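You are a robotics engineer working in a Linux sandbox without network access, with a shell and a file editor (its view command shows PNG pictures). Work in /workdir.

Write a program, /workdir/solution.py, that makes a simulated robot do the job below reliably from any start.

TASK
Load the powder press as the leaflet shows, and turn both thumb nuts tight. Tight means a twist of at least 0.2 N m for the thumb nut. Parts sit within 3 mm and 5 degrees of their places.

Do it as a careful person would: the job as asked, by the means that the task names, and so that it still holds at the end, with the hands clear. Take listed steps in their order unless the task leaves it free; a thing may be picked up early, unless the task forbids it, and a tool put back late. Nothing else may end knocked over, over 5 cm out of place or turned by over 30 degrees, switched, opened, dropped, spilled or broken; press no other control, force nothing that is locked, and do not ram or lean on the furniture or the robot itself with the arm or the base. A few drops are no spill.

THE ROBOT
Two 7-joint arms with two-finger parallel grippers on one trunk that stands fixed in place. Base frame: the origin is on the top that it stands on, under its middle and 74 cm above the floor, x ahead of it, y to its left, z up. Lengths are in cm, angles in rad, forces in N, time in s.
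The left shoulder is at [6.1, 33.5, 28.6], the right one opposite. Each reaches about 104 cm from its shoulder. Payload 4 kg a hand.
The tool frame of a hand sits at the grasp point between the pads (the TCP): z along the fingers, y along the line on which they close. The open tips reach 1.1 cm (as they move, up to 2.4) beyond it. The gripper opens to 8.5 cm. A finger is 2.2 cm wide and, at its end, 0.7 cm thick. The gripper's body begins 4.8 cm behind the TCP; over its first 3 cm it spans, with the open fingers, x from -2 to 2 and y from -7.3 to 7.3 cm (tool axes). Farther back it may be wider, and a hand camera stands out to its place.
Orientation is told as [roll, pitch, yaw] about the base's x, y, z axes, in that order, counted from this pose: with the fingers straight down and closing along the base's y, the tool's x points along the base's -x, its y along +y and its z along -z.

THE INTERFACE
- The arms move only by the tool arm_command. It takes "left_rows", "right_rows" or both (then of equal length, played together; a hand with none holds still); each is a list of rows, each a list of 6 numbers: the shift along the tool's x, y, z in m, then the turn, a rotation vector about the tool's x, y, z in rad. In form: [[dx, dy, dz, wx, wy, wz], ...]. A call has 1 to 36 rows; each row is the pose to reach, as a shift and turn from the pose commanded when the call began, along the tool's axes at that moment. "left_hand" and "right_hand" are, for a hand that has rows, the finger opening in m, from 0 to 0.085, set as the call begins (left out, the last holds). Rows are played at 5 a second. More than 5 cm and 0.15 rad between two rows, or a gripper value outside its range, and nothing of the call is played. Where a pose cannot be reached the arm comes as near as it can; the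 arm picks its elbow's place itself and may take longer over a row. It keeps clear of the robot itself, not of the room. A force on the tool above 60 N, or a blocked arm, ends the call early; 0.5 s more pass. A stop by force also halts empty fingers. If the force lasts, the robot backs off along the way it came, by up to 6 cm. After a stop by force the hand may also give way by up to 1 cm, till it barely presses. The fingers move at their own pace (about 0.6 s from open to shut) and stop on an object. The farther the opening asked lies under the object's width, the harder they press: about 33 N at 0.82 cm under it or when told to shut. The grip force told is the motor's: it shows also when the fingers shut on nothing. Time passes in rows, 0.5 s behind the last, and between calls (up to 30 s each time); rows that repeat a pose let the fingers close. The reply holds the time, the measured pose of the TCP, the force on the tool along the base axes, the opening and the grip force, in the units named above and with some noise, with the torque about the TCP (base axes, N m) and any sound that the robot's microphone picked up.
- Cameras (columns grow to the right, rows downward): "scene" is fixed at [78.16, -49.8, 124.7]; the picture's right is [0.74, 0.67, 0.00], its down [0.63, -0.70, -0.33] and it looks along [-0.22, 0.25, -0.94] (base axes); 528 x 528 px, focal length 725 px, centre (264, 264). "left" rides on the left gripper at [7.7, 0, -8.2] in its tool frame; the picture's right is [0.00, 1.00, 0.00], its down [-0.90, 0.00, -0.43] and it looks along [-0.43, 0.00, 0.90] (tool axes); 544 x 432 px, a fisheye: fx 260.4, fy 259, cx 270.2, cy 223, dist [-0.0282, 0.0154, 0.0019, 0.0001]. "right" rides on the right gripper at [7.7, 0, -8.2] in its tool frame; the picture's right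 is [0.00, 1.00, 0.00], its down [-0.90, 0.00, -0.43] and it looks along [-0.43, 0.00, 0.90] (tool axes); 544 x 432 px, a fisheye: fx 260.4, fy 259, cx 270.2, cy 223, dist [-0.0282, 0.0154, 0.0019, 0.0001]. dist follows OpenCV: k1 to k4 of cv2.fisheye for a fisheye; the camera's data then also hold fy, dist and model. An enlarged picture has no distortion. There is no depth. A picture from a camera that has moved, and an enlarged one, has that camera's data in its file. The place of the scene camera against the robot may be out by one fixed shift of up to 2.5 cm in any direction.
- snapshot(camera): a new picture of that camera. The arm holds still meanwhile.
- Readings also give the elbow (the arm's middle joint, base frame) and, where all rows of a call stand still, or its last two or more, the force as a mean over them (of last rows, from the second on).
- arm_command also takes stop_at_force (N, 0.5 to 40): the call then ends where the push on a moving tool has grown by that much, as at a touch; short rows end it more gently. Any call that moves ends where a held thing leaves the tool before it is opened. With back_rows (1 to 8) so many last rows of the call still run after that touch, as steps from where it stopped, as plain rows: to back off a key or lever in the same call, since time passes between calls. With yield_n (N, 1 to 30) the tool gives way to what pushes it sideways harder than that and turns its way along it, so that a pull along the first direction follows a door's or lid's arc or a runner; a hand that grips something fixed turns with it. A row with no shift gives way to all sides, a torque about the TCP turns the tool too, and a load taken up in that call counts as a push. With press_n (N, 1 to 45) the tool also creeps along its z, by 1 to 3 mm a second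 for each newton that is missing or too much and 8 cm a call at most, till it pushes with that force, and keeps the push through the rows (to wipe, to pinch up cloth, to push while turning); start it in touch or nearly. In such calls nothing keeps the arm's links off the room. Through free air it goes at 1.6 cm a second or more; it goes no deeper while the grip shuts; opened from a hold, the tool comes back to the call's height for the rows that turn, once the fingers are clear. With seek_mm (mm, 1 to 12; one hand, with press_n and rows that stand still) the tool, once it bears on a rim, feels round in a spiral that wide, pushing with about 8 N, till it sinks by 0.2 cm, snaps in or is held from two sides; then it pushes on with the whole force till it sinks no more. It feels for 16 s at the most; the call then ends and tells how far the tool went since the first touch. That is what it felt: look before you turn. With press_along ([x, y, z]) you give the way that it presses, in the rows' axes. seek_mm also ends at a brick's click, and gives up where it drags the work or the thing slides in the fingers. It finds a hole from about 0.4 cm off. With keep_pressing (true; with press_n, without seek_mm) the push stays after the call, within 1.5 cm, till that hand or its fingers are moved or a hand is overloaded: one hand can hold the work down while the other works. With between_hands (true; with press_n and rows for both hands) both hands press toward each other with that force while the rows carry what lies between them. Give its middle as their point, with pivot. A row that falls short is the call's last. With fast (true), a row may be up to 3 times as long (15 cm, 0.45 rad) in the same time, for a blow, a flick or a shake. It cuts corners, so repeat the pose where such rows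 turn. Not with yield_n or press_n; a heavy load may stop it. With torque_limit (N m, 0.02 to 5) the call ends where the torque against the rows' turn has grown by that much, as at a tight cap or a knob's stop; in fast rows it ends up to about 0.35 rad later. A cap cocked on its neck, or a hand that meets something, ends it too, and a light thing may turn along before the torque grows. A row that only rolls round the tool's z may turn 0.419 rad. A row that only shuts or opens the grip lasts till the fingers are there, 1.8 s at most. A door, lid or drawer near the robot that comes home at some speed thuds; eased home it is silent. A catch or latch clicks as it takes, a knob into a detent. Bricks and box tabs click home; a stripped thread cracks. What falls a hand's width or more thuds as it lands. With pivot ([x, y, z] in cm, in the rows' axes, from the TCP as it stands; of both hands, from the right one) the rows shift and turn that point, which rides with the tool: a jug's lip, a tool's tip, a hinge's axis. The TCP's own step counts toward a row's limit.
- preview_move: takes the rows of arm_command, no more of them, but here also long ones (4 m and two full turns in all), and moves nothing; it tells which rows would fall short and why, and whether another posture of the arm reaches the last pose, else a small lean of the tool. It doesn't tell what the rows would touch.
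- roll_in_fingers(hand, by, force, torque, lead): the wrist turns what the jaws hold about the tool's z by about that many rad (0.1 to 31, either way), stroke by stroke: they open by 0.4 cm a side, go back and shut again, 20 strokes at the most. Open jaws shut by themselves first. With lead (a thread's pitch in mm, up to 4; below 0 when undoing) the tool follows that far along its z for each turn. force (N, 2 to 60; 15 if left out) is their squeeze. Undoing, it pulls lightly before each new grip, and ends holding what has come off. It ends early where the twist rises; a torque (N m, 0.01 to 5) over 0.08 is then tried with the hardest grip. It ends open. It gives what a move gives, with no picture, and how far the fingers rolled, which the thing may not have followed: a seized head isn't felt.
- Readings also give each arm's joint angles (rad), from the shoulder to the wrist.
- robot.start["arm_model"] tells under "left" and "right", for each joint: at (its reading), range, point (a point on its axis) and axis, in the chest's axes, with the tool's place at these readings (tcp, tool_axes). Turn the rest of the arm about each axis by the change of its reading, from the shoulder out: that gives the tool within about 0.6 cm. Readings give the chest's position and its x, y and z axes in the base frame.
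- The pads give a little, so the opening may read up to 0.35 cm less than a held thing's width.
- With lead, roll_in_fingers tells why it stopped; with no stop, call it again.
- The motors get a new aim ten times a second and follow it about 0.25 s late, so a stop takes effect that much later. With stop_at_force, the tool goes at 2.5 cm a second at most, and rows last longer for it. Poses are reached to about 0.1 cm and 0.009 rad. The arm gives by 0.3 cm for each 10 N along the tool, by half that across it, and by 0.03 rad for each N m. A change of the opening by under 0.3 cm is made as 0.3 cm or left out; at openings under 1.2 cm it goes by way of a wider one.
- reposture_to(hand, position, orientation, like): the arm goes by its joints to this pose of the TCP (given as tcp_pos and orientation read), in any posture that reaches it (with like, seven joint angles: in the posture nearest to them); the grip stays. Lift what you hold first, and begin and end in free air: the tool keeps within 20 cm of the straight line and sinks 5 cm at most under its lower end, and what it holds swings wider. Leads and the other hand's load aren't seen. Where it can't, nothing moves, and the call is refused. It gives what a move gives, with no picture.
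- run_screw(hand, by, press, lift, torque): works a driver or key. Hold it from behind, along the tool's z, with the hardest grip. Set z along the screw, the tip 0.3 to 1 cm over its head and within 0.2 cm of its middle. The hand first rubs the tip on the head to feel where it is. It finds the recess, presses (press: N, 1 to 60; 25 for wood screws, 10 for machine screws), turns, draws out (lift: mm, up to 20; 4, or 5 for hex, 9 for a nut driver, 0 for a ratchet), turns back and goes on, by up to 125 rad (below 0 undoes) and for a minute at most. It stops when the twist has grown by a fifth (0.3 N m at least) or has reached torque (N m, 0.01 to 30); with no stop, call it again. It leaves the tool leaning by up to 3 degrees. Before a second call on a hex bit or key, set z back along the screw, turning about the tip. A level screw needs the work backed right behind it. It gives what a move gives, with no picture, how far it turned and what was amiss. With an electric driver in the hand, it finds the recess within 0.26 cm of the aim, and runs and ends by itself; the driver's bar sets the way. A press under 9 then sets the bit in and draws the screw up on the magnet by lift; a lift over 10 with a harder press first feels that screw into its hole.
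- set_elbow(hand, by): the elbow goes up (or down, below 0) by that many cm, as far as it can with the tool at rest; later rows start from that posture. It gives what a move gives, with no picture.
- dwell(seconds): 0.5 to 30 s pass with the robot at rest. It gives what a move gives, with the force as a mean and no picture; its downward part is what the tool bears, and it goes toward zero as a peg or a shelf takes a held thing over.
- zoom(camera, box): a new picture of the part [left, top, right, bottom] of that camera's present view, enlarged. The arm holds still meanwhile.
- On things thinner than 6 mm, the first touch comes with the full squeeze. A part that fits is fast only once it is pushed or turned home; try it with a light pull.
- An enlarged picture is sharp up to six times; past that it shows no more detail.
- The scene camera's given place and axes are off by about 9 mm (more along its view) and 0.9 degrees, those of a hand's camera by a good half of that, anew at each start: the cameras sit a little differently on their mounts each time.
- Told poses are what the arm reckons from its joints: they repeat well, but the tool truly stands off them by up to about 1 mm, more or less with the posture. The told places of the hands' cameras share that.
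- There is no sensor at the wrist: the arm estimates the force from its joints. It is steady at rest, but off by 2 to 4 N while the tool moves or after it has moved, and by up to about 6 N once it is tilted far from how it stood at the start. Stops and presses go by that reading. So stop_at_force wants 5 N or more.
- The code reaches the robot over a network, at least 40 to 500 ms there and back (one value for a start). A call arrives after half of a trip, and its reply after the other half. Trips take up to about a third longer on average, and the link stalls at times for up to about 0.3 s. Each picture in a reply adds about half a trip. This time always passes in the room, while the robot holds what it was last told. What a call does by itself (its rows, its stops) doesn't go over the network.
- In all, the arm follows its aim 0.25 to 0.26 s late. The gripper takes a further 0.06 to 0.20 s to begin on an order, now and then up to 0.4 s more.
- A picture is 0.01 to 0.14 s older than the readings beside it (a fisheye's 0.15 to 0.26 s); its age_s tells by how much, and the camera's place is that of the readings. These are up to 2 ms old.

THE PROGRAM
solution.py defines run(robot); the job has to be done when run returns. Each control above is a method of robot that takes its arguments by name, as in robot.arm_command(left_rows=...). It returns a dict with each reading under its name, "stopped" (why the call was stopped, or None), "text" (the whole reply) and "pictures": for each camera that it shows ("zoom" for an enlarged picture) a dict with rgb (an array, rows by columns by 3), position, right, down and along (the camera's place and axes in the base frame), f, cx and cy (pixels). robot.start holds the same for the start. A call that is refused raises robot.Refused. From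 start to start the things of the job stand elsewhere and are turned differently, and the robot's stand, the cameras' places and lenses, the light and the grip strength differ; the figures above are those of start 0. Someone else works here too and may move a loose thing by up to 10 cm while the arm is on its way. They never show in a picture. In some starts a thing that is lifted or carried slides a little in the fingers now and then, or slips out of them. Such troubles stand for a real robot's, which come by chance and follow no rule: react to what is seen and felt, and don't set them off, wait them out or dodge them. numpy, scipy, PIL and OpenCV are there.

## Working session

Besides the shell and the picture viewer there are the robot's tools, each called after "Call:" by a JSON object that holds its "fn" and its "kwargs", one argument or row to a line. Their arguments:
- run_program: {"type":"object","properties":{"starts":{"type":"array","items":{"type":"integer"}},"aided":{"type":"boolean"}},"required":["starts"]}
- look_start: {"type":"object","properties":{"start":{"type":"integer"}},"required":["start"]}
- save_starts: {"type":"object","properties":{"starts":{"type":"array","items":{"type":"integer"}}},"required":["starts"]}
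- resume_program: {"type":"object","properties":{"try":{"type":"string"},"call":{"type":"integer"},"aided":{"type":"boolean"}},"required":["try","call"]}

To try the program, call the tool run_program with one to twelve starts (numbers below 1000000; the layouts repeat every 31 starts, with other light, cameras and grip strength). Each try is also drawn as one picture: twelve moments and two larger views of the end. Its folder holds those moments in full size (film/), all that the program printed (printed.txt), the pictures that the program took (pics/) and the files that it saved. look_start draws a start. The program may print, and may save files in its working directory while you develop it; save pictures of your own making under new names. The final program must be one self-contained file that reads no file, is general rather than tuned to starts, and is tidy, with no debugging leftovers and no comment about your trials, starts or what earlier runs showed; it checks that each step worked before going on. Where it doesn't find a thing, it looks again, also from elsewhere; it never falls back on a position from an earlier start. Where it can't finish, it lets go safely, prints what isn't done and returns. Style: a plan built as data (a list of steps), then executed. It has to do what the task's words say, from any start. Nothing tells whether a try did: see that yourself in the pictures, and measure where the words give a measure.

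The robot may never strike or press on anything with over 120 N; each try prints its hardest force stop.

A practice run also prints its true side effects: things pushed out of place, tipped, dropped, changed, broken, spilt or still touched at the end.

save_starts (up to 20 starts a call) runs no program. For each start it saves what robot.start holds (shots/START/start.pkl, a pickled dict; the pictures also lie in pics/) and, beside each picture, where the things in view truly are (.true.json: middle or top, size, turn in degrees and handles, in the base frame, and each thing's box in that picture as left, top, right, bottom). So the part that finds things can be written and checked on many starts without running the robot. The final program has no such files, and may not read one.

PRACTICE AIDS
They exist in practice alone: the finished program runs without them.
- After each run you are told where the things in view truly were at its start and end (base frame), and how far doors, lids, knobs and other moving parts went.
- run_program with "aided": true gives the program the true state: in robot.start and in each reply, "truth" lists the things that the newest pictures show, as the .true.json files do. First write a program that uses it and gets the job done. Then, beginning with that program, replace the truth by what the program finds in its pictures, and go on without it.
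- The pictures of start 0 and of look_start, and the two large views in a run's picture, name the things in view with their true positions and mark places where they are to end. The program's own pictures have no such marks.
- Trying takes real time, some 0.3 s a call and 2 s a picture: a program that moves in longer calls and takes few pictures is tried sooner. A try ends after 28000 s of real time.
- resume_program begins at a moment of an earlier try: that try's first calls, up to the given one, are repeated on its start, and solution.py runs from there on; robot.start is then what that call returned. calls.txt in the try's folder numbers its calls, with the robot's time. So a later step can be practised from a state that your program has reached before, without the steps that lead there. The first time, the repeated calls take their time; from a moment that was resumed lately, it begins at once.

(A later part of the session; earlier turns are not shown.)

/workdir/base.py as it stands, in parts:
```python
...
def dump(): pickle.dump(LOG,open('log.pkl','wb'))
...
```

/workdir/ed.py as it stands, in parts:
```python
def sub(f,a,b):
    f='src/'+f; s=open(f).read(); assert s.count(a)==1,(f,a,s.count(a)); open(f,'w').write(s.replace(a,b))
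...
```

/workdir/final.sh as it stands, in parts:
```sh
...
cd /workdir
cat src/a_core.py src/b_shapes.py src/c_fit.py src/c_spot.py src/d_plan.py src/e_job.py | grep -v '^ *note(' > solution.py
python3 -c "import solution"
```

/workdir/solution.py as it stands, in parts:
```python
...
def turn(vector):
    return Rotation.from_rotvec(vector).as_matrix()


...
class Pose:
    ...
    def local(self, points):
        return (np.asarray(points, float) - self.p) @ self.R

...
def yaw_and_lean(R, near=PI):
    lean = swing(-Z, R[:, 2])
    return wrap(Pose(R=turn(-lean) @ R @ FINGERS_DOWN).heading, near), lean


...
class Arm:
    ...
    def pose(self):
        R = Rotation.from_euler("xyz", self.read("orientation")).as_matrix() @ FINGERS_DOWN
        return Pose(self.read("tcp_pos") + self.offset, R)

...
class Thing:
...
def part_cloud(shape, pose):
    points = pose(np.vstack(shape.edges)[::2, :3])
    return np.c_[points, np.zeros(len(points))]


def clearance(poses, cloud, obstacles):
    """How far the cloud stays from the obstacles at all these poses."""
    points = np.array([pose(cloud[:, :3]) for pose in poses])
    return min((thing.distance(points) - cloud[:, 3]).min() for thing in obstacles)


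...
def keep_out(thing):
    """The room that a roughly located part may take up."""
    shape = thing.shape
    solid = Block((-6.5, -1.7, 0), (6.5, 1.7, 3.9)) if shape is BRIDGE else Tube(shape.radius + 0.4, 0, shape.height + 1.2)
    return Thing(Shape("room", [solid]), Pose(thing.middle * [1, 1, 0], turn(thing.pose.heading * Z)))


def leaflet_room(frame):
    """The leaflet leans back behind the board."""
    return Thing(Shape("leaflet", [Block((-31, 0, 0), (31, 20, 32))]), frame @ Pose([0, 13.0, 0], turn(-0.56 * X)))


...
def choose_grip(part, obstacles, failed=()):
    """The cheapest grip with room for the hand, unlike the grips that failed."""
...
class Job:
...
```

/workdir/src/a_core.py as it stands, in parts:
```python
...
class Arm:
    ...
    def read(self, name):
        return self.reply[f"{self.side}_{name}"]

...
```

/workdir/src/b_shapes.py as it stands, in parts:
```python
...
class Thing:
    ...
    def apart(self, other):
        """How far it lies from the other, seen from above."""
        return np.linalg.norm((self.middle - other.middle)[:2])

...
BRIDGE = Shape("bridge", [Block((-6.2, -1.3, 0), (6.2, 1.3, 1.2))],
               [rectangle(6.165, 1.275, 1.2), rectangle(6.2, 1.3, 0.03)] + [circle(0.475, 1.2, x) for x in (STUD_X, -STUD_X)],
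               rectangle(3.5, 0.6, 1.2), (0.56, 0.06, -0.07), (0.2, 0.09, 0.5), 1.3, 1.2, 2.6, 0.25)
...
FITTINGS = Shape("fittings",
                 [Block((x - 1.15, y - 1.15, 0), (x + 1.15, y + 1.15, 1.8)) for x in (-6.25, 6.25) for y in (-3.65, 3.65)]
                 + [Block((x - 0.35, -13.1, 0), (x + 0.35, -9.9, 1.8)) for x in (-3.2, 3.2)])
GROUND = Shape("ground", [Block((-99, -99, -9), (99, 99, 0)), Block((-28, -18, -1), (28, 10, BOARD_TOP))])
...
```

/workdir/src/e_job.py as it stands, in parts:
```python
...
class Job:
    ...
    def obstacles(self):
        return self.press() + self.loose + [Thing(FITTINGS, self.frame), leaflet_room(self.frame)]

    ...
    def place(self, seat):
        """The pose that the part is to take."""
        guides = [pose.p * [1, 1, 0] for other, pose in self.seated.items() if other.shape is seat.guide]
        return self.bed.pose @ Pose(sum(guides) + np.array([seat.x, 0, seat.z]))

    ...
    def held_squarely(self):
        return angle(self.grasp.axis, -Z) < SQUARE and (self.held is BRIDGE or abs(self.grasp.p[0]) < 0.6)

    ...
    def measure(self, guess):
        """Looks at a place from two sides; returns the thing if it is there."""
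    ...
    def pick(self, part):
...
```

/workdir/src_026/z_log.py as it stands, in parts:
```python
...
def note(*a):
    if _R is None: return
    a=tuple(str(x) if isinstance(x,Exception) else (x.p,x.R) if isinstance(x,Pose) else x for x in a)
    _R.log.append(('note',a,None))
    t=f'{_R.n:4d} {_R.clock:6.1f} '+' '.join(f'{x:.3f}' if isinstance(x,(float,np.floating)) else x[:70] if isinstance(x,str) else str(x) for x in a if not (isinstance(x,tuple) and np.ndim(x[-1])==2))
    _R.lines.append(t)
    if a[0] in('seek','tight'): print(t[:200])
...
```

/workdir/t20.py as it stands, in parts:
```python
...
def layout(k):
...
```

View /workdir/runs/031_start2044/film.png

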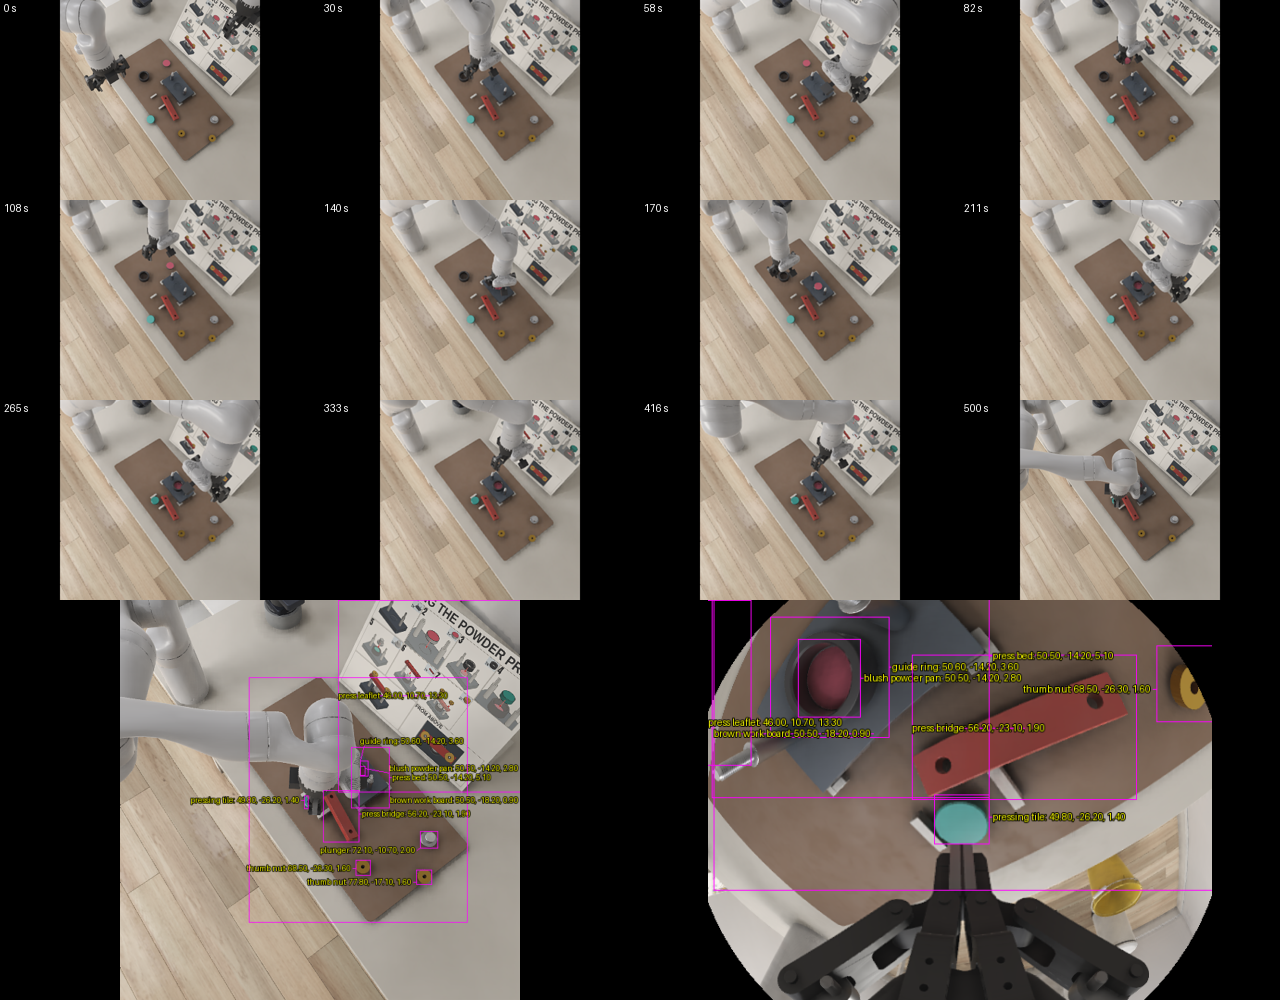

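```bash
cd /workdir && cmp solution.py final_026.py; ls runs/031_start2044/pics | grep png | tr '\n' ' '; echo; awk '$1>=135' runs/031_start2044/calls.txt | awk '{printf "%s:%s ", $1, substr($4,1,4)}'; echo; cat mont.py; sed -n 735,870p solution.py
```

```text
000_left.png 000_right.png 000_scene.png 007_right.png 011_right.png 014_right.png 018_zoom.png 021_zoom.png 025_zoom.png 029_zoom.png 032_zoom.png 036_zoom.png 039_zoom.png 043_right.png 046_right.png 050_right.png 054_zoom.png 057_zoom.png 062_zoom.png 067_zoom.png 071_zoom.png 077_zoom.png 080_zoom.png 084_right.png 087_right.png 091_right.png 095_zoom.png 098_zoom.png 103_zoom.png 108_zoom.png 111_zoom.png 115_zoom.png 116_zoom.png 119_zoom.png 120_zoom.png 127_zoom.png 128_zoom.png 133_right.png 136_right.png 139_right.png 143_zoom.png 146_zoom.png 151_zoom.png 155_zoom.png 159_zoom.png 162_zoom.png 163_zoom.png 167_zoom.png 168_zoom.png 175_zoom.png 176_zoom.png 180_right.png 183_right.png 187_right.png 190_zoom.png 193_zoom.png 198_zoom.png 202_zoom.png 206_zoom.png 211_zoom.png 214_zoom.png 218_zoom.png 221_zoom.png 224_right.png 227_right.png 231_right.png 234_zoom.png 237_zoom.png 242_zoom.png 245_zoom.png 248_zoom.png 251_zoom.png 255_right.png 258_right.png 261_right.png 264_zoom.png 268_zoom.png 272_zoom.png 275_zoom.png 279_zoom.png 282_zoom.png 285_right.png 288_right.png 291_right.png 295_zoom.png 298_zoom.png 302_zoom.png 305_zoom.png 309_zoom.png 312_zoom.png 315_right.png 318_right.png 321_right.png 325_zoom.png 328_zoom.png 332_zoom.png 335_zoom.png 339_zoom.png 342_zoom.png 345_right.png 348_right.png 351_right.png 354_zoom.png 358_zoom.png 362_zoom.png 365_zoom.png 368_zoom.png 371_zoom.png 375_right.png 378_right.png 381_right.png 384_zoom.png 387_zoom.png 392_zoom.png 
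135:zoom 136:arm_ 137:dwel 138:zoom 139:zoom 140:arm_ 141:dwel 142:zoom 143:zoom 144:arm_ 145:arm_ 146:arm_ 147:arm_ 148:dwel 149:zoom 150:zoom 151:arm_ 152:arm_ 153:dwel 154:snap 155:arm_ 156:dwel 157:snap 158:arm_ 159:dwel 160:snap 161:arm_ 162:dwel 163:zoom 164:arm_ 165:dwel 166:zoom 167:arm_ 168:arm_ 169:dwel 170:zoom 171:arm_ 172:arm_ 173:dwel 174:zoom 175:arm_ 176:dwel 177:zoom 178:arm_ 179:arm_ 180:arm_ 181:dwel 182:zoom 183:arm_ 184:dwel 185:zoom 186:arm_ 187:dwel 188:zoom 189:arm_ 190:dwel 191:zoom 192:arm_ 193:dwel 194:snap 195:arm_ 196:dwel 197:snap 198:arm_ 199:dwel 200:snap 201:arm_ 202:dwel 203:zoom 204:arm_ 205:dwel 206:zoom 207:arm_ 208:arm_ 209:dwel 210:zoom 211:arm_ 212:dwel 213:zoom 214:arm_ 215:dwel 216:zoom 217:arm_ 218:dwel 219:zoom 220:arm_ 221:dwel 222:snap 223:arm_ 224:dwel 225:snap 226:arm_ 227:dwel 228:snap 229:arm_ 230:dwel 231:zoom 232:arm_ 233:dwel 234:zoom 235:arm_ 236:arm_ 237:dwel 238:zoom 239:arm_ 240:dwel 241:zoom 242:arm_ 243:dwel 244:zoom 245:arm_ 246:dwel 247:zoom 248:arm_ 249:dwel 250:snap 251:arm_ 252:dwel 253:snap 254:arm_ 255:dwel 256:snap 257:arm_ 258:dwel 259:zoom 260:arm_ 261:dwel 262:zoom 263:arm_ 264:arm_ 265:dwel 266:zoom 267:arm_ 268:dwel 269:zoom 270:arm_ 271:dwel 272:zoom 273:arm_ 274:dwel 275:zoom 276:arm_ 277:dwel 278:snap 279:arm_ 280:dwel 281:snap 282:arm_ 283:dwel 284:snap 285:arm_ 286:dwel 287:zoom 288:arm_ 289:dwel 290:zoom 291:arm_ 292:arm_ 293:dwel 294:zoom 295:arm_ 296:dwel 297:zoom 298:arm_ 299:dwel 300:zoom 301:arm_ 302:dwel 303:zoom 304:arm_ 305:dwel 306:snap 307:arm_ 308:dwel 309:snap 310:arm_ 311:dwel 312:snap 313:arm_ 314:dwel 315:zoom 316:arm_ 317:dwel 318:zoom 319:arm_ 320:arm_ 321:dwel 322:zoom 323:arm_ 324:dwel 325:zoom 326:arm_ 327:dwel 328:zoom 329:arm_ 330:dwel 331:zoom 332:arm_ 333:dwel 334:snap 335:arm_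 336:dwel 337:snap 338:arm_ 339:dwel 340:snap 341:arm_ 342:dwel 343:zoom 344:arm_ 345:dwel 346:zoom 347:arm_ 348:arm_ 349:dwel 350:zoom 351:arm_ 352:arm_ 353:arm_ 
import sys
from PIL import Image, ImageDraw
def mont(files,out,cols=3,size=None):
    ims=[Image.open(f).convert('RGB') for f in files]
    w=max(i.width for i in ims); h=max(i.height for i in ims)
    if size: 
        k=size/w; ims=[i.resize((int(i.width*k),int(i.height*k)),Image.LANCZOS) for i in ims]; w=size; h=int(h*k)
    W=Image.new('RGB',(w*min(cols,len(ims)),h*((len(ims)+cols-1)//cols)))
    for k,i in enumerate(ims):
        ImageDraw.Draw(i).text((3,3),'/'.join(files[k].split('/')[-3:]).replace('/pics',''),fill=(255,255,0))
        W.paste(i,(w*(k%cols),h*(k//cols)))
    W.save(out)
if __name__=='__main__':
    mont(sys.argv[4:],sys.argv[1],int(sys.argv[2]),int(sys.argv[3]))
        outer = min(opening / 2 + np.interp(rise, [0, 1.7, 4.6, 9.2], [0.75, 1.3, 3.1, 4.8]), 7.4)
        half = np.interp(rise, [0, 1.7, 4.6, 6], [1.1, 1.35, 1.4, 2.0])
        across = np.linspace(opening / 2, outer, 2 + int(rise / 1.5))
        balls += [(x, side * y, tip_reach(opening) - rise, 0.3 * (rise > 2))
                  for x in np.linspace(-half, half, 5) for y in across for side in (1, -1)]
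    return np.array(balls)


def part_cloud(shape, pose):
    points = pose(np.vstack(shape.edges)[::2, :3])
    return np.c_[points, np.zeros(len(points))]


def clearance(poses, cloud, obstacles):
    """How far the cloud stays from the obstacles at all these poses."""
    points = np.array([pose(cloud[:, :3]) for pose in poses])
    return min((thing.distance(points) - cloud[:, 3]).min() for thing in obstacles)


def raised(way, last, cloud, obstacles):
    """The level way, climbing ahead of whatever the cloud would meet and ending at the last height or above.
    None where there is no such way."""
    def free(pose):
        return reachable(pose, 1.0) and clearance([pose], cloud, obstacles) > 0.6

    heights, z = [], way[0].p[2]
    for pose in way:
        while not free(pose.at_height(z)):
            z += 0.5
            if z > TRAVEL_Z + 6:
                return None
        heights.append(z)
    heights[-1] = max(z, last)
    way = [pose.at_height(max(z - 2.0 * max(ahead - 2, 0) for ahead, z in enumerate(heights[k:])))
           for k, pose in enumerate(way)]
    return way if all(map(free, way)) else None


def keep_out(thing):
    """The room that a roughly located part may take up."""
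    shape = thing.shape
    solid = Block((-6.5, -1.7, 0), (6.5, 1.7, 3.9)) if shape is BRIDGE else Tube(shape.radius + 0.4, 0, shape.height + 1.2)
    return Thing(Shape("room", [solid]), Pose(thing.middle * [1, 1, 0], turn(thing.pose.heading * Z)))


def leaflet_room(frame):
    """The leaflet leans back behind the board."""
    return Thing(Shape("leaflet", [Block((-31, 0, 0), (31, 20, 32))]), frame @ Pose([0, 13.0, 0], turn(-0.56 * X)))


@dataclass
class Grip:
    cost: float
    tool: Pose
    opening: float


def grips(part):
    """Ways to grip the part. One that is askew costs more, as the part must then be set down and gripped anew."""
    shape, axis = part.shape, part.pose.axis
    sideways = np.cross(unit((part.middle - SHOULDER) * [1, 1, 0]), Z)
    leans = [swing(Z, axis) * share for share in (1, 0.5)]
    leans += [sideways * lean for lean in (0, 0.07, -0.07, 0.15, -0.15, 0.3, -0.3, 0.45, -0.45)]
    offsets = (0, 1.2, -1.2, 2.4, -2.4) if shape is BRIDGE else (0,)
    gripped = part.pose(circle(1.1, 2.0)[:, :3] if shape is PLUNGER else np.vstack(shape.edges)[:, :3])
    for lean in leans:
        if shape is BRIDGE:
            heading = Pose(R=turn(-lean) @ part.pose.R).heading
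            yaws = [yaw for yaw in (wrap(heading, PI), wrap(heading + PI, PI)) if abs(yaw - PI) < 2.8]
        else:
            yaws = PI + np.arange(-20, 21) * PI / 24
        for yaw in yaws:
            R = hand_axes(yaw, lean)
            skew, askew = abs(R[:, 1] @ axis), angle(-R[:, 2], axis)
            if np.linalg.norm(lean) > 0.5 or (skew > 0.1 and shape is not BRIDGE):
                continue
            width = np.ptp(gripped @ R[:, 1])
            cost = 3 * (askew > SQUARE - 0.03) + 2 * askew + 3 * skew * (shape is not BRIDGE)
            cost += 0.5 * np.linalg.norm(lean) + 0.12 * abs(yaw - PI)
            for higher, gap, along in itertools.product((0, 0.15, 0.3, 0.5), (1.2, 0.7, 0.45), offsets):
                level = shape.grip_level + higher
                if level < shape.height - 0.34:
                    tips = part.pose(level * Z) if skew <= 0.1 else part.middle + (0.65 - higher / 2) * R[:, 2]
                    tool = Pose(tips + along * part.pose.R[:, 0] - tip_reach(width) * R[:, 2], R)
                    if reachable(tool) and reachable(drawn_back(tool)):
                        yield Grip(cost + 2 * higher + 1.6 * (1.2 - gap) ** 2 + 0.8 * abs(along), tool, width + gap)


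def choose_grip(part, obstacles, failed=()):
    """The cheapest grip with room for the hand, unlike the grips that failed."""
    best = None
    for grip in sorted(grips(part), key=lambda grip: grip.cost):
        if best and grip.cost >= best.cost:
            break
        way = [grip.tool.moved(-back * grip.tool.axis) for back in (0, 2, 4, 7)]
        shut = hand_cloud(part.shape.width + 0.3)
        room = min(clearance(way, hand_cloud(grip.opening), obstacles), clearance(way[:1], shut, obstacles))
        if room > 0.1 and (part.shape is not PLUNGER or clearance(way[:1], shut, [part]) > 0.08):
            grip.cost += 2 * max(0.4 - room, 0) + sum(np.linalg.norm(turn_of(grip.tool.R @ R.T)) < 0.3 for R in failed)
            best = min(best or grip, grip, key=lambda grip: grip.cost)
    if not best:
        raise Trouble("there is no room for the fingers")
    return best


def levelled(tool, part, heading=None):
    """The tool's axes with which the held part lies level, and along that heading if one is given."""
    spin = turn(swing(part.axis, Z))
    if heading is not None:
        spin = turn(wrap(heading - Pose(R=spin @ part.R).heading, 0, PI) * Z) @ spin
    return spin @ tool.R


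def choose_rest(shape, tool, grasp, opening, frame, obstacles):
    """The tool's pose with which the held part lies on a free place of the board, as level as the hand allows."""
    part = tool @ grasp
    load, hand = part_cloud(shape, grasp), hand_cloud(opening + 0.8)
    places = frame([(x, y, BOARD_TOP) for x in np.arange(-24, 24.1, 2) for y in np.arange(-15, 6.1, 2)])
    places = [place for place in places if 28 < np.linalg.norm((place - SHOULDER)[:2]) < 66]
    yaw, lean = yaw_and_lean(levelled(tool, part))
    for margin, share in itertools.product((2.0, 0.7), (1, 0.75, 0.5, 0.25, 0)):
        options = []
        for spin in np.array([0, 1, -1, 2, -2, 3, -3, 4, -4]) * PI / 4:
            R = hand_axes(yaw + spin, turn(spin * Z) @ lean * share)
            lowest = (load[:, :3] @ R[2]).min()
            hand_clear = (hand[:, :3] @ R[2] - hand[:, 3]).min() > lowest + 0.1
            if hand_clear and np.linalg.norm(lean) * share < 0.55 and abs(yaw + spin - PI) < 2.7:
                offset = np.r_[(R @ grasp.p)[:2], lowest]
                options += [(np.linalg.norm(place - part.p) + 4 * abs(spin), Pose(place - offset, R)) for place in places]
        for _, pose in sorted(options, key=lambda option: option[0]):
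            on_board = (np.abs(frame.local(pose(load[:, :3]))[:, :2] + [0, 4]) < [27.5, 13.5]).all()
            if (on_board and reachable(pose) and reachable(drawn_back(pose))
                    and clearance([pose], load, obstacles) > margin and clearance([pose], hand, obstacles) > 0.6):
                return pose
    raise Trouble("there is no free place on the board")
```

```bash
cd /workdir && P=runs/031_start2044/pics; python3 mont.py pics/m1.png 3 420 $P/202_zoom.png $P/206_zoom.png $P/378_right.png $P/384_zoom.png $P/387_zoom.png $P/392_zoom.png; tail -12 runs/031_start2044/calls.txt; cat $P/392_zoom.json; sed -n 640,733p solution.py; cat > t27.py <<'E'
import numpy as np, solution as S
np.set_printoptions(precision=2,suppress=True,linewidth=200)
frame=S.Pose([50.5,-14.2,0])
tile=S.Thing(S.TILE,S.Pose([49.8,-26.2,0.8]))
for tilt in (0.15,-0.15):
    R=S.turn(np.radians(170)*S.Z)@S.turn(tilt*S.Y); b=S.Thing(S.BRIDGE,S.Pose(np.array([56.2,-23.1,1.9])-0.6*R[:,2],R))
    print('ends',b.span)
    base=[S.Thing(S.BED,frame),S.Thing(S.RING,frame@S.Pose([0,0,2.6])),S.Thing(S.FITTINGS,frame),S.leaflet_room(frame),S.Thing(S.GROUND,frame)]
    for name,o in (('keep out',[S.keep_out(b)]),('true',[b]),('none',[])):
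        try:
            g=S.choose_grip(tile,base+o); print(name,'cost %.2f'%g.cost,g.tool.p,S.yaw_and_lean(g.tool.R),g.opening)
        except S.Trouble as e: print(name,e)
E
python3 t27.py
```

```text
342 477.9 s dwell
343 478.0 s zoom
344 479.5 s arm_command
345 480.6 s dwell
346 480.7 s zoom
347 489.6 s arm_command
348 492.6 s arm_command
349 493.8 s dwell
350 493.9 s zoom
351 496.7 s arm_command
352 499.0 s arm_command
353 500.3 s arm_command
{"position": [56.21, -20.14, 15.05], "right": [0.7874, -0.608, -0.1016], "down": [-0.4752, -0.7036, 0.5283], "along": [-0.3926, -0.3676, -0.843], "f": 1489.7, "cx": 249.2, "cy": 199.5, "age_s": 0.19}PLAN_Z = 1.8
PLAN = np.stack(np.meshgrid(np.arange(6, 96, CELL), np.arange(-42, 4, CELL), [PLAN_Z]), -1)[:, :, 0]
TABLE_EDGE = -38.0
FINGERS_ROW = 268  # the open fingers fill the picture from this row on


def tint(log_rgb):
    return np.stack([log_rgb[..., 0] - log_rgb[..., 1], log_rgb[..., 2] - log_rgb[..., 1], log_rgb.mean(-1)], -1)


def likeness(tints, shape):
    return np.exp(-0.5 * (((tints - shape.colour) / shape.leeway) ** 2).sum(-1))


class Overview:
    """A wide picture, redrawn as a plan of the table."""

    def __init__(self, view):
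        self.eye = view.camera.p
        pixels = view.project(PLAN)
        image = view.sample(pixels)
        steepness = unit(self.eye - PLAN)[..., 2]
        seen = view.inside(pixels, 8) & (pixels[..., 1] < FINGERS_ROW) & (PLAN[..., 1] > TABLE_EDGE)
        self.trust = seen * np.clip((steepness - 0.6) / 0.3, 0, 1) ** 0.5
        tints = tint(image)
        shown = tints[self.trust > 0]
        warmth = shown[:, 0] - shown[:, 1]
        self.board = np.median(shown[warmth >= np.percentile(warmth, [10, 85]).mean()], axis=0)
        self.tints = tints - self.board
        self.edges = [cv2.dilate(m, np.ones((2, 2))) for m in edge_evidence(image, 8)]

    def discs(self, shape):
        """Scored places of a round part."""
        x, y = np.meshgrid(*2 * [np.arange(-15, 16) * CELL])
        r, direction = np.hypot(x, y), np.round(np.arctan2(y, x) / PI * 8) % 16
        face = (r < shape.radius - 0.15) & (r > {RING: 1.8, NUT: 0.5}.get(shape, -1))
        rim = np.abs(r - shape.radius - 0.1) < 0.2
        colour = cv2.filter2D(likeness(self.tints, shape), -1, face / face.sum())
        sectors = [rim * (direction == k) for k in range(16)]
        arcs = [cv2.filter2D(m, -1, sector / sector.sum()) for m, sector in zip(2 * self.edges, sectors)]
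        score = colour * np.exp(np.log(np.abs(arcs) + 0.03).mean(0)) * self.trust
        peaks = (score > 0.05) & (score == cv2.dilate(score, np.ones((15, 15))))
        return [(s, Pose(p - shape.height * Z)) for s, p in zip(score[peaks], PLAN[peaks])]

    def slabs(self, shape):
        """Scored places of the bridge or the bed."""
        size = np.subtract(shape.solids[0].high, shape.solids[0].low)[:2]
        mask = np.uint8((likeness(self.tints, shape) > 0.25) & (self.trust > 0))
        mask = cv2.morphologyEx(mask, cv2.MORPH_CLOSE, np.ones((3, 3)))
        mask = cv2.morphologyEx(mask, cv2.MORPH_OPEN, np.ones((5, 5)))
        for contour in cv2.findContours(mask, cv2.RETR_EXTERNAL, cv2.CHAIN_APPROX_SIMPLE)[0]:
            middle, sides, degrees = cv2.minAreaRect(contour)
            heading = wrap(np.radians(degrees) + (sides[0] < sides[1]) * PI / 2, 0, PI)
            misfit = (np.sort(sides)[::-1] * CELL - size) / (0.2 * size + 0.6)
            score = np.exp(-0.5 * misfit @ misfit) * self.trust[int(middle[1]), int(middle[0])]
            if score > 0.02:
                place = PLAN[0, 0] + np.r_[middle, 0] * CELL
                top = BED_TOP if shape is BED else 2.5
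                place += (self.eye - place) * (top - PLAN_Z) / (self.eye[2] - PLAN_Z)
                yield score, Pose(place - shape.solids[0].high[2] * Z, turn(heading * Z))

    def shows(self, point):
        """Where that point appears in the plan."""
        return point + (point - self.eye) * (point[2] - PLAN_Z) / (self.eye[2] - point[2])


def spot(overviews, shape, seated=()):
    """Rough places of things of that shape, the likeliest first, leaving out those that are seated."""
    found = []
    for overview in overviews:
        taken = [overview.shows(thing.middle) for thing in seated if thing.shape is shape]
        search = overview.slabs if shape in (BED, BRIDGE) else overview.discs
        found += [(score, Thing(shape, pose)) for score, pose in search(shape)
                  if all(np.linalg.norm((pose.p - point)[:2]) > 2.5 for point in taken)]
    places = []
    for score, thing in sorted(found, key=lambda entry: -entry[0]):
        twin = next((entry for entry in places if np.linalg.norm(entry[1].middle - thing.middle) < 2.4), None)
        if twin:
            twin[0] += score / 2
        else:
            places.append([score, thing])
    return sorted(places, key=lambda entry: -entry[0])


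# ---------------------------------------------------------------- planning grips and ways

APPROACH = 4.0
SQUARE = 0.2  # a part that is more askew in the hand is set down and gripped anew


def hand_cloud(opening):
    """Balls (x, y, z, radius) that cover the hand, in the tool frame."""
    balls = [(0, 0, z, r) for z, r in ((-9, 4.2), (-13, 4.5), (-17, 4.5), (-23, 5.5), (-30, 6))]
    balls += [(8.2, 0, -9.5, 3), (5, 0, -10, 3)]
ends [[ 61.07 -23.96   2.65]
 [ 51.33 -22.24   1.15]]
keep out there is no room for the fingers
true cost 0.95 [ 49.8  -26.2    3.93] (np.float64(3.534291735288517), array([0., 0., 0.])) 4.800000000000002
none cost 0.00 [ 49.8  -26.2    3.78] (np.float64(3.141592653589793), array([0., 0., 0.])) 4.800000000000002
ends [[ 61.07 -23.96   1.15]
 [ 51.33 -22.24   2.65]]
keep out there is no room for the fingers
true cost 1.39 [ 49.46 -26.26   3.9 ] (np.float64(3.534291735288517), array([ 0.02, -0.15,  0.  ])) 4.831270745778842
none cost 0.00 [ 49.8  -26.2    3.78] (np.float64(3.141592653589793), array([0., 0., 0.])) 4.800000000000002
```

View /workdir/pics/m1.png

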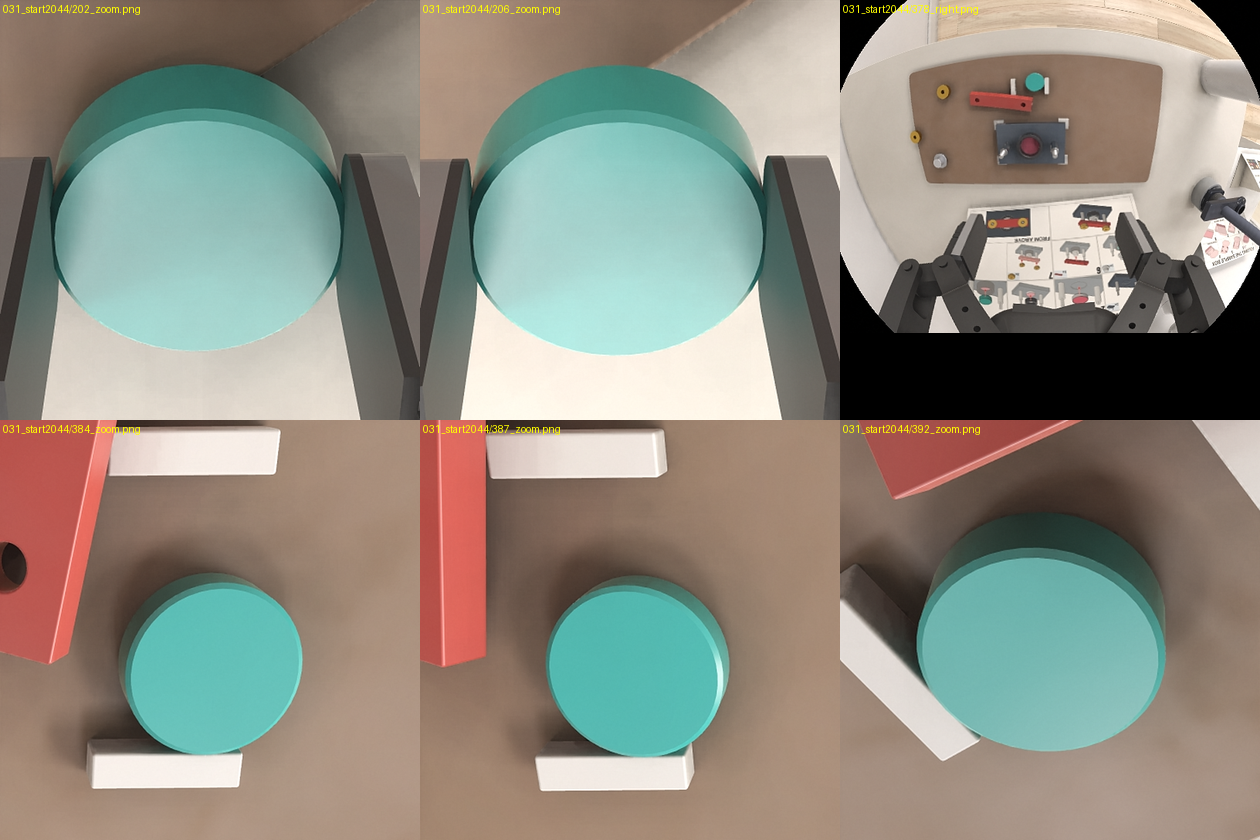

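```bash
cd /workdir && nproc && cat > t28.py <<'E'
import pickle,numpy as np,sys
import solution as S
from t20 import layout
from multiprocessing import Pool
def cost(th,obst):
    try: return S.choose_grip(th,obst).cost
    except S.Trouble: return np.inf
def one(k):
    rng=np.random.default_rng(k); frame,parts=layout(k); out=[]
    seats=[s.seat for s in S.STEPS if s.action is S.Job.load]
    for i,p in enumerate(parts[:7]):
        press=[S.Thing(S.BED,frame)]+[S.Thing(s.shape,frame@S.Pose([s.x,0,s.z+s.run])) for s in seats[:i]]
        rest=parts[i+1:]; n=0
        fixed=press+[S.Thing(S.FITTINGS,frame),S.leaflet_room(frame),S.Thing(S.GROUND,frame)]
        out.append((k,p.shape.name,'start',p.pose.p[:2],9,cost(p,fixed+[S.keep_out(t) for t in rest]),np.nan,np.nan))
        for _ in range(100):
            q=p.pose.p+(frame.p-p.pose.p)*rng.uniform(0.1,0.9)+np.r_[rng.normal(0,1.2,2),0]; q[2]=0.8
            th=S.Thing(p.shape,S.Pose(q,S.turn((p.pose.heading+rng.uniform(-.5,.5))*S.Z)))
            cloud=S.part_cloud(p.shape,th.pose); low=cloud.copy(); low[:,2]=1.5
            gap=min(S.clearance([S.Pose()],c,press+rest+[S.Thing(S.FITTINGS,frame)]) for c in (cloud,low))
            if gap<0.02: continue
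            a=cost(th,fixed+[S.keep_out(t) for t in rest]); b=c=np.nan
            if a>0.7: b=cost(th,fixed+rest); c=cost(th,fixed)
            out.append((k,p.shape.name,'drop',frame.local(q)[:2],gap,a,b,c)); n+=1
            if n==4: break
    return out
if __name__=='__main__':
    with Pool(2) as p: R=sum(p.map(one,range(31),1),[])
    pickle.dump(R,open('t28.pkl','wb'))
    np.set_printoptions(precision=1,suppress=True)
    st=np.array([r[5] for r in R if r[2]=='start']); print('start costs',np.percentile(st,[50,80,90,95,99,100]))
    D=[r for r in R if r[2]=='drop']; print(len(D),'drops; no room rough/true/none',[sum(r[j]==np.inf for r in D) for j in (5,6,7)])
    for r in D:
        if r[5]>1.5: print(r[0],r[1],r[3],'gap %.1f rough %.1f true %.1f none %.1f'%r[4:])
E
timeout 560 python3 t28.py
```

```text
2
start costs [0.  0.2 0.5 1.  4.1 4.5]
855 drops; no room rough/true/none [np.int64(18), np.int64(17), np.int64(12)]
0 plunger [  0.3 -13.4] gap 0.1 rough inf true inf none 0.0
0 plunger [ -0.8 -13.2] gap 0.1 rough inf true inf none 0.0
0 bridge [ 0.8 -6.9] gap 0.1 rough 2.4 true 2.4 none 2.4
2 bridge [ 4.2 -7. ] gap 0.2 rough 2.4 true 2.4 none 2.4
2 bridge [ 5.4 -7. ] gap 0.8 rough 2.9 true 2.9 none 2.9
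2 bridge [ 6. -7.] gap 0.1 rough 2.0 true 2.0 none 2.0
3 bridge [-7.3 -6.5] gap 0.4 rough 2.2 true 2.2 none 2.2
5 bridge [ 2.9 -7.3] gap 0.2 rough 1.6 true 1.6 none 1.6
5 bridge [ 4.6 -6.9] gap 0.5 rough 2.5 true 2.5 none 2.5
5 bridge [ 3.5 -7.6] gap 0.1 rough 2.5 true 2.5 none 2.5
6 bridge [ 2.2 -6.9] gap 0.7 rough 2.3 true 2.3 none 2.3
7 bridge [-3.5 -7.1] gap 0.1 rough 1.9 true 1.9 none 1.9
8 bridge [ 3.8 -7.5] gap 1.1 rough 1.8 true 1.8 none 1.8
8 bridge [ 4.8 -8.4] gap 0.6 rough 1.5 true 1.5 none 1.5
10 bridge [ 3.4 -8.1] gap 0.3 rough 1.5 true 1.5 none 1.5
12 bridge [ 1.8 -6.7] gap 0.5 rough inf true inf none inf
12 bridge [ 0.7 -6.6] gap 0.1 rough inf true inf none inf
13 bridge [ 2.7 -7.9] gap 0.2 rough 1.8 true 1.8 none 1.8
13 bridge [ 4.4 -8.6] gap 0.3 rough 2.2 true 2.2 none 2.2
14 bridge [  0.2 -11.2] gap 0.5 rough 2.1 true 2.1 none 2.1
14 bridge [  0.9 -11.5] gap 0.3 rough inf true inf none inf
14 bridge [ -0.  -11.9] gap 1.0 rough 1.5 true 1.5 none 1.5
14 bridge [ -0.6 -11.1] gap 0.5 rough 3.0 true 3.0 none 3.0
15 bridge [ 6.3 -7. ] gap 0.9 rough 3.3 true 3.3 none 3.3
15 bridge [ 4.6 -7.3] gap 1.0 rough 2.4 true 2.4 none 2.4
16 bridge [-1.4 -6.1] gap 0.0 rough inf true inf none inf
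18 bridge [ 0.7 -6.4] gap 0.3 rough inf true inf none inf
21 bridge [ 1.  -6.9] gap 0.3 rough 3.3 true 3.3 none 3.3
21 bridge [ 0.4 -6.7] gap 0.4 rough inf true inf none inf
22 pan [-8.9  1.3] gap 0.2 rough inf true inf none 0.0
22 plunger [-0.9 -7.6] gap 0.1 rough inf true 0.6 none 0.0
22 plunger [-0.7 -9. ] gap 0.1 rough inf true inf none 0.0
22 plunger [ 1.5 -7.6] gap 0.1 rough inf true inf none 0.0
23 bridge [-3.4 -7.7] gap 0.3 rough 2.3 true 2.3 none 2.3
25 ring [-1.7 -6.8] gap 0.1 rough 1.7 true 0.9 none 0.2
25 bridge [ 5.3 -9.8] gap 0.0 rough 1.6 true 1.6 none 1.6
25 bridge [  5.5 -10.1] gap 0.2 rough 2.3 true 2.3 none 2.3
26 bridge [ 4.1 -7.3] gap 0.5 rough 2.1 true 2.1 none 2.1
26 bridge [ 4.5 -6.6] gap 0.1 rough 4.6 true 4.6 none 4.6
26 bridge [ 3.9 -6.4] gap 0.2 rough inf true inf none inf
26 bridge [ 3.9 -8.2] gap 0.1 rough 1.7 true 1.7 none 1.7
27 bridge [ 2.  -6.2] gap 0.3 rough inf true inf none inf
28 bridge [ 0.6 -6.9] gap 0.8 rough 2.2 true 2.2 none 2.2
29 bridge [ 3.2 -7.4] gap 1.2 rough 1.6 true 1.6 none 1.6
29 bridge [ 4.9 -7.3] gap 0.8 rough 2.2 true 2.2 none 2.2
29 bridge [ 4.2 -6.5] gap 0.4 rough inf true inf none inf
30 bridge [ 1.2 -6.7] gap 0.5 rough inf true inf none inf
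30 bridge [ 0.6 -6.3] gap 0.1 rough inf true inf none inf
30 bridge [-0.6 -6.6] gap 0.0 rough inf true inf none inf
```

```bash
cd /workdir && diff -r src src_026 && echo "src same"; sed -n 28,52p src/e_job.py; sed -n 84,168p src/e_job.py; cat src/z_fault.py; cat ed.py
```

```text
src same
        self.robot = robot
        self.arm = Arm(robot, "right")
        self.camera = Camera(robot, self.arm)
        self.bed = self.frame = None  # the bed has some play in its brackets; the frame is that of the board
        self.seated = {}  # seat -> the part's pose in the bed's frame
        self.tried = set()  # seats that have been worked on
        self.failed = []  # the hand's axes in grips that have not held so far
        self.loose = []  # the room that the loose parts take up
        self.board_tint = np.zeros(3)
        self.held = self.grasp = None  # the shape in the hand, and its pose in the tool frame

    # ------------------------------------------------------------ what is known

    def press(self):
        return [self.bed] + [Thing(seat.shape, self.bed.pose @ pose) for seat, pose in self.seated.items()]

    def obstacles(self):
        return self.press() + self.loose + [Thing(FITTINGS, self.frame), leaflet_room(self.frame)]

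    def surroundings(self):
        return self.obstacles() + [Thing(GROUND, self.frame)]

    def place(self, seat):
        """The pose that the part is to take."""
        guides = [pose.p * [1, 1, 0] for other, pose in self.seated.items() if other.shape is seat.guide]
    def measure(self, guess):
        """Looks at a place from two sides; returns the thing if it is there."""
        target, views = guess.middle, []
        shift = min(0, self.bed.pose.p[1] + 8 - target[1])
        for sideways in sorted((shift - 5, shift + 5), key=lambda y: abs(target[1] + y - self.arm.pose.p[1])):
            self.arm.travel(viewpoint(target, sideways), opening=OPEN)
            views.append(self.camera.close(guess.span, 4.2))
        thing, quality = locate(leanings(guess), views, 2.5, self.press())
        note("measure", guess.shape.name, thing.pose.p, angle(thing.pose.axis, Z), quality, self.coloured(thing, views), thing.pose)
        sunk = clearance([Pose()], part_cloud(thing.shape, thing.pose), [*self.press(), Thing(GROUND, self.frame)]) < -0.36
        return thing if quality > CONVINCING and not sunk and self.coloured(thing, views) else None

    def find(self, shape):
        """Finds a loose part, looking again from elsewhere if need be."""
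        for poses in SURVEYS:
            overviews = self.survey(poses)
            spots = {kind: spot(overviews, kind, self.press()) for kind in PARTS}
            loose = [thing for kind in PARTS for _, thing in
                     spots[kind][:1 + (kind is NUT) - sum(seat.shape is kind for seat in self.seated)]]
            for _, guess in spots[shape][:3]:
                with suppress(Trouble):
                    part = self.measure(guess)
                    if part and all(part.apart(other) > 1 for other in self.press() if other.shape is shape):
                        self.loose = [keep_out(thing) for thing in loose if part.apart(thing) > 2.2]
                        return part
        raise Trouble("it is nowhere to be seen")

    def follow_bed(self, blockers):
        """Measures the bed anew from where the hand is, so that errors of the arm's posture drop out."""
        view = self.camera.close(self.bed.span, 1.8)
        blockers = self.press()[1:] + blockers
        for reaches, enough in (((3, 2, 2), 0.75), ((8, 5, 3, 2, 2), 0.45)):
            bed = refine(self.bed, [view], reaches, blockers, np.array([1, 1, 0.004, 1e-4, 1e-4, 0.01]))
            note("bed", bed.pose.p - self.bed.pose.p, bed.pose.heading, agreement(bed, [view], blockers), reaches)
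            if agreement(bed, [view], blockers) > enough:
                self.bed = bed
                return

    def feel(self):
        """Measures how the part lies in the hand, and returns it."""
        if not self.holding():
            raise Trouble("it slipped out of the fingers")
        guess = Thing(self.held, self.arm.pose @ self.grasp)
        view = self.camera.close(guess.span, self.held.radius + 1.3)
        ray = unit(guess.middle - view.camera.p)
        guesses = [Thing(self.held, guess.pose.moved(ray * depth, view.tool.R[:, 1] * pitch))
                   for depth in (0, 0.5, -0.5) for pitch in (0, 0.2, -0.2)]
        part, quality = plainest(guess, guesses, [view], 1.0, self.press())
        before, self.grasp = self.grasp, view.tool.inverse() @ part.pose
        note("feel", self.held.name, self.grasp.p, self.grasp.axis, self.grasp.p - before.p, quality, self.arm.opening, part.pose)
        if quality < 0.4:
            self.grasp = before
            raise Trouble("it cannot be made out in the hand")
        return part

    # ------------------------------------------------------------ handling

    def pick(self, part):
        shape, arm = part.shape, self.arm
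        grip = choose_grip(part, self.surroundings(), self.failed)
        note("grip", shape.name, grip.tool.p, yaw_and_lean(grip.tool.R), grip.opening, grip.cost)
        self.failed.append(grip.tool.R)
        arm.travel(grip.tool.moved(-APPROACH * grip.tool.axis), opening=grip.opening)
        view = self.camera.close(part.span, shape.radius + 1.3)
        seen = refine(part, [view], (10, 6, 4, 3), self.press(), np.array([1, 1, 0.003, 1e-4, 1e-4, 0.1]), part.pose)
        quality = agreement(seen, [view], self.press())
        note("last look", seen.pose.p - part.pose.p, quality)
        if quality < 0.4 or np.linalg.norm(seen.middle - part.middle) > 0.3:
            raise Trouble("it is no longer where it was")
        arm.go(grip.tool.moved(seen.middle - part.middle), step=0.45, stop_at_force=8)
        arm.grip(0)
        self.held, self.grasp = shape, arm.pose.inverse() @ seen.pose
        self.grasp.p[1] -= self.grasp(shape.height / 2 * Z)[1]
        self.feel()
        arm.go(arm.pose.moved(2.2 * Z), step=1.0)
        self.failed.clear()
        self.feel()

    def fetch(self, part):
        """Takes the part up, by way of a better place on the board if it cannot be gripped squarely where it lies."""
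        for _ in range(4):
            self.pick(part)
            if self.held_squarely():
                return
            self.set_down()

_rng=None; _dropped=set(); _insert=Job.insert
def _faulty_insert(self, seat):
    global _rng
    if _rng is None: _rng=np.random.default_rng(int(abs(np.sum(self.robot.start['right_tcp_pos']))*1000))
    if seat in _dropped: return _insert(self,seat)
    _dropped.add(seat)
    if _rng.random()>0.6: return _insert(self,seat)
    follow=self.arm.follow
    def cut(poses,**k):
        del self.arm.follow
        n=int(len(poses)*min(_rng.uniform(0.3,1.1),1)); follow(poses[:n])
        self.arm.grip(self.arm.opening+1.0); self.held=None
        raise Trouble('FORCED at %s'%self.bed.pose.local((self.arm.pose@self.grasp).p).round(1))
    self.arm.follow=cut
    return _insert(self,seat)
Job.insert=_faulty_insert
def sub(f,a,b):
    f='src/'+f; s=open(f).read(); assert s.count(a)==1,(f,a,s.count(a)); open(f,'w').write(s.replace(a,b))
def between(f,a,b,new):
    f='src/'+f; s=open(f).read(); i=s.index(a); j=s.index(b,i); open(f,'w').write(s[:i]+new+s[j:])
```

```bash
cd /workdir && python3 - <<'E'
from ed import sub
sub('e_job.py',"self.loose = []  # the room that the loose parts take up","self.loose = []  # the other loose parts, roughly located")
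sub('e_job.py','''    def obstacles(self):
        return self.press() + self.loose + [Thing(FITTINGS, self.frame), leaflet_room(self.frame)]

    def surroundings(self):
        return self.obstacles() + [Thing(GROUND, self.frame)]
''','''    def obstacles(self, without=None):
        rooms = [keep_out(thing) for thing in self.loose if thing is not without]
        return self.press() + rooms + [Thing(FITTINGS, self.frame), leaflet_room(self.frame)]

    def surroundings(self, without=None):
        return self.obstacles(without) + [Thing(GROUND, self.frame)]
''')
sub('e_job.py',"self.loose = [keep_out(thing) for thing in loose if part.apart(thing) > 2.2]","self.loose = [thing for thing in loose if part.apart(thing) > 2.2]")
sub('e_job.py','''    def fetch(self, part):
        """Takes the part up, by way of a better place on the board if it cannot be gripped squarely where it lies."""
        for _ in range(4):
            self.pick(part)
            if self.held_squarely():
                return
''','''    def pick_neighbour(self, part):
        """Takes up a loose neighbour that leaves the fingers little or no room at the part. Tells whether there was one."""
        hindered = grip_cost(part, self.surroundings())
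        for guess in self.loose if hindered > HINDRANCE else []:
            if grip_cost(part, self.surroundings(guess)) + HINDRANCE < hindered:
                neighbour = self.measure(guess)
                note("neighbour", guess.shape.name, hindered, bool(neighbour))
                if neighbour and grip_cost(neighbour, self.surroundings(guess) + [keep_out(part)]) < np.inf:
                    self.loose = [part if thing is guess else thing for thing in self.loose]
                    self.pick(neighbour)
                    return True
        return False

    def fetch(self, part):
        """Takes the part up. A neighbour in the way, or the part if it cannot be gripped squarely where it lies,
        is first set down on a free place."""
        for _ in range(4):
            if not self.pick_neighbour(part):
                self.pick(part)
                if self.held_squarely():
                    return
''')
sub('d_plan.py','''def levelled(''','''def grip_cost(part, obstacles):
    with suppress(Trouble):
        return choose_grip(part, obstacles).cost
    return np.inf


def levelled(''')
sub('d_plan.py','''SQUARE = 0.2  # a part that is more askew in the hand is set down and gripped anew
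''','''SQUARE = 0.2  # a part that is more askew in the hand is set down and gripped anew
HINDRANCE = 1.2  # a neighbour that adds more to a grip's cost is set aside
''')
E
cat src/a_core.py src/b_shapes.py src/c_fit.py src/c_spot.py src/d_plan.py src/e_job.py | grep -v '^ *note(' > cand.py
python3 - <<'E'
s=open('/workdir/cand.py').read()
a="    offsets = (0, 1.2"
open('/workdir/cand2.py','w').write(s.replace(a,"    leans += [part.pose.R[:, 0] * lean for lean in (0.1, -0.1, 0.2, -0.2, 0.3, -0.3) if shape is BRIDGE]\n"+a))
E
cat > t29.py <<'E'
import pickle,numpy as np,sys
import cand as S, cand2 as S2, t20
from multiprocessing import Pool
np.set_printoptions(precision=2,suppress=True,linewidth=200)
def starts(k):
    t20.S=S; t20.SH={s.name:s for s in S.PARTS}; frame,parts=t20.layout(k); out=[]
    seats=[s.seat for s in S.STEPS if s.action is S.Job.load]
    for i,p in enumerate(parts[:7]):
        fixed=[S.Thing(S.BED,frame)]+[S.Thing(s.shape,frame@S.Pose([s.x,0,s.z+s.run])) for s in seats[:i]]+[S.Thing(S.FITTINGS,frame),S.leaflet_room(frame),S.Thing(S.GROUND,frame)]
        a=S.grip_cost(p,fixed+[S.keep_out(t) for t in parts[i+1:]])
        if a>0.7: out.append((k,p.shape.name,round(a,2),round(S.grip_cost(p,fixed),2)))
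    return out
def bridge(k):
    rng=np.random.default_rng(k); out=[]
    for _ in range(400):
        x,y,h=rng.uniform(-4,5),rng.uniform(-8,-6),rng.uniform(-.3,.3); res=[]
        for M in (S,S2):
            frame=M.Pose([50.5,-14.2,0]); seats=[s.seat for s in M.STEPS if s.action is M.Job.load]
            press=[M.Thing(M.BED,frame)]+[M.Thing(s.shape,frame@M.Pose([s.x,0,s.z])) for s in seats[:4]]+[M.Thing(M.FITTINGS,frame)]
            th=M.Thing(M.BRIDGE,frame@M.Pose([x,y,0.8],M.turn(h*M.Z))); low=M.part_cloud(M.BRIDGE,th.pose); low[:,2]=1.5
            if M.clearance([M.Pose()],low,press)<0.02: break
            res.append(round(M.grip_cost(th,press+[M.leaflet_room(frame),M.Thing(M.GROUND,frame)]),1))
        if res: out.append((round(x,1),round(y,1),round(h,2),*res))
        if len(out)==20: break
    return out
if __name__=='__main__':
    with Pool(2) as p:
        print('starts (with / without neighbours)',sum(p.map(starts,range(31)),[]))
        R=sum(p.map(bridge,range(4)),[])
    print(len(R),'no room before',sum(r[3]==np.inf for r in R),'with leans',sum(r[4]==np.inf for r in R))
    print([tuple(map(float,r)) for r in R if r[3]==np.inf])
E
timeout 560 python3 t29.py
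```

```text
starts (with / without neighbours) [(1, 'nut', np.float64(0.74), np.float64(0.74)), (2, 'tile', np.float64(4.48), np.float64(4.48)), (2, 'plunger', np.float64(3.78), np.float64(3.78)), (2, 'bridge', np.float64(0.72), np.float64(0.72)), (4, 'bridge', np.float64(1.04), np.float64(1.04)), (9, 'tile', np.float64(3.99), np.float64(3.99)), (10, 'tile', np.float64(4.11), np.float64(4.11)), (10, 'bridge', np.float64(0.98), np.float64(0.98)), (11, 'plunger', np.float64(3.82), np.float64(3.82)), (13, 'nut', np.float64(0.74), np.float64(0.74)), (14, 'bridge', np.float64(1.57), np.float64(1.57)), (22, 'nut', np.float64(0.71), np.float64(0.71)), (25, 'bridge', np.float64(1.04), np.float64(1.04)), (25, 'nut', np.float64(4.18), np.float64(4.18)), (26, 'bridge', np.float64(0.96), np.float64(0.96)), (30, 'plunger', np.float64(3.82), np.float64(3.82))]
80 no room before 19 with leans 17
[(1.5, -6.5, 0.03, inf, inf), (-2.4, -6.3, 0.02, inf, inf), (-2.9, -6.7, 0.09, inf, inf), (-3.6, -6.5, 0.07, inf, inf), (-3.8, -6.5, 0.02, inf, inf), (4.7, -6.6, 0.02, inf, inf), (-2.7, -6.4, 0.11, inf, inf), (3.8, -6.2, -0.02, inf, inf), (2.5, -6.3, -0.13, inf, inf), (-0.1, -6.7, -0.05, inf, 4.7), (-2.2, -6.2, 0.11, inf, inf), (3.6, -6.7, -0.06, inf, inf), (-3.9, -7.4, -0.29, inf, inf), (4.0, -6.8, -0.02, inf, 3.3), (-1.3, -6.5, 0.13, inf, inf), (-2.0, -6.3, 0.09, inf, inf), (2.1, -6.4, -0.04, inf, inf), (-2.4, -6.5, 0.15, inf, inf), (4.7, -6.6, -0.17, inf, inf)]
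```

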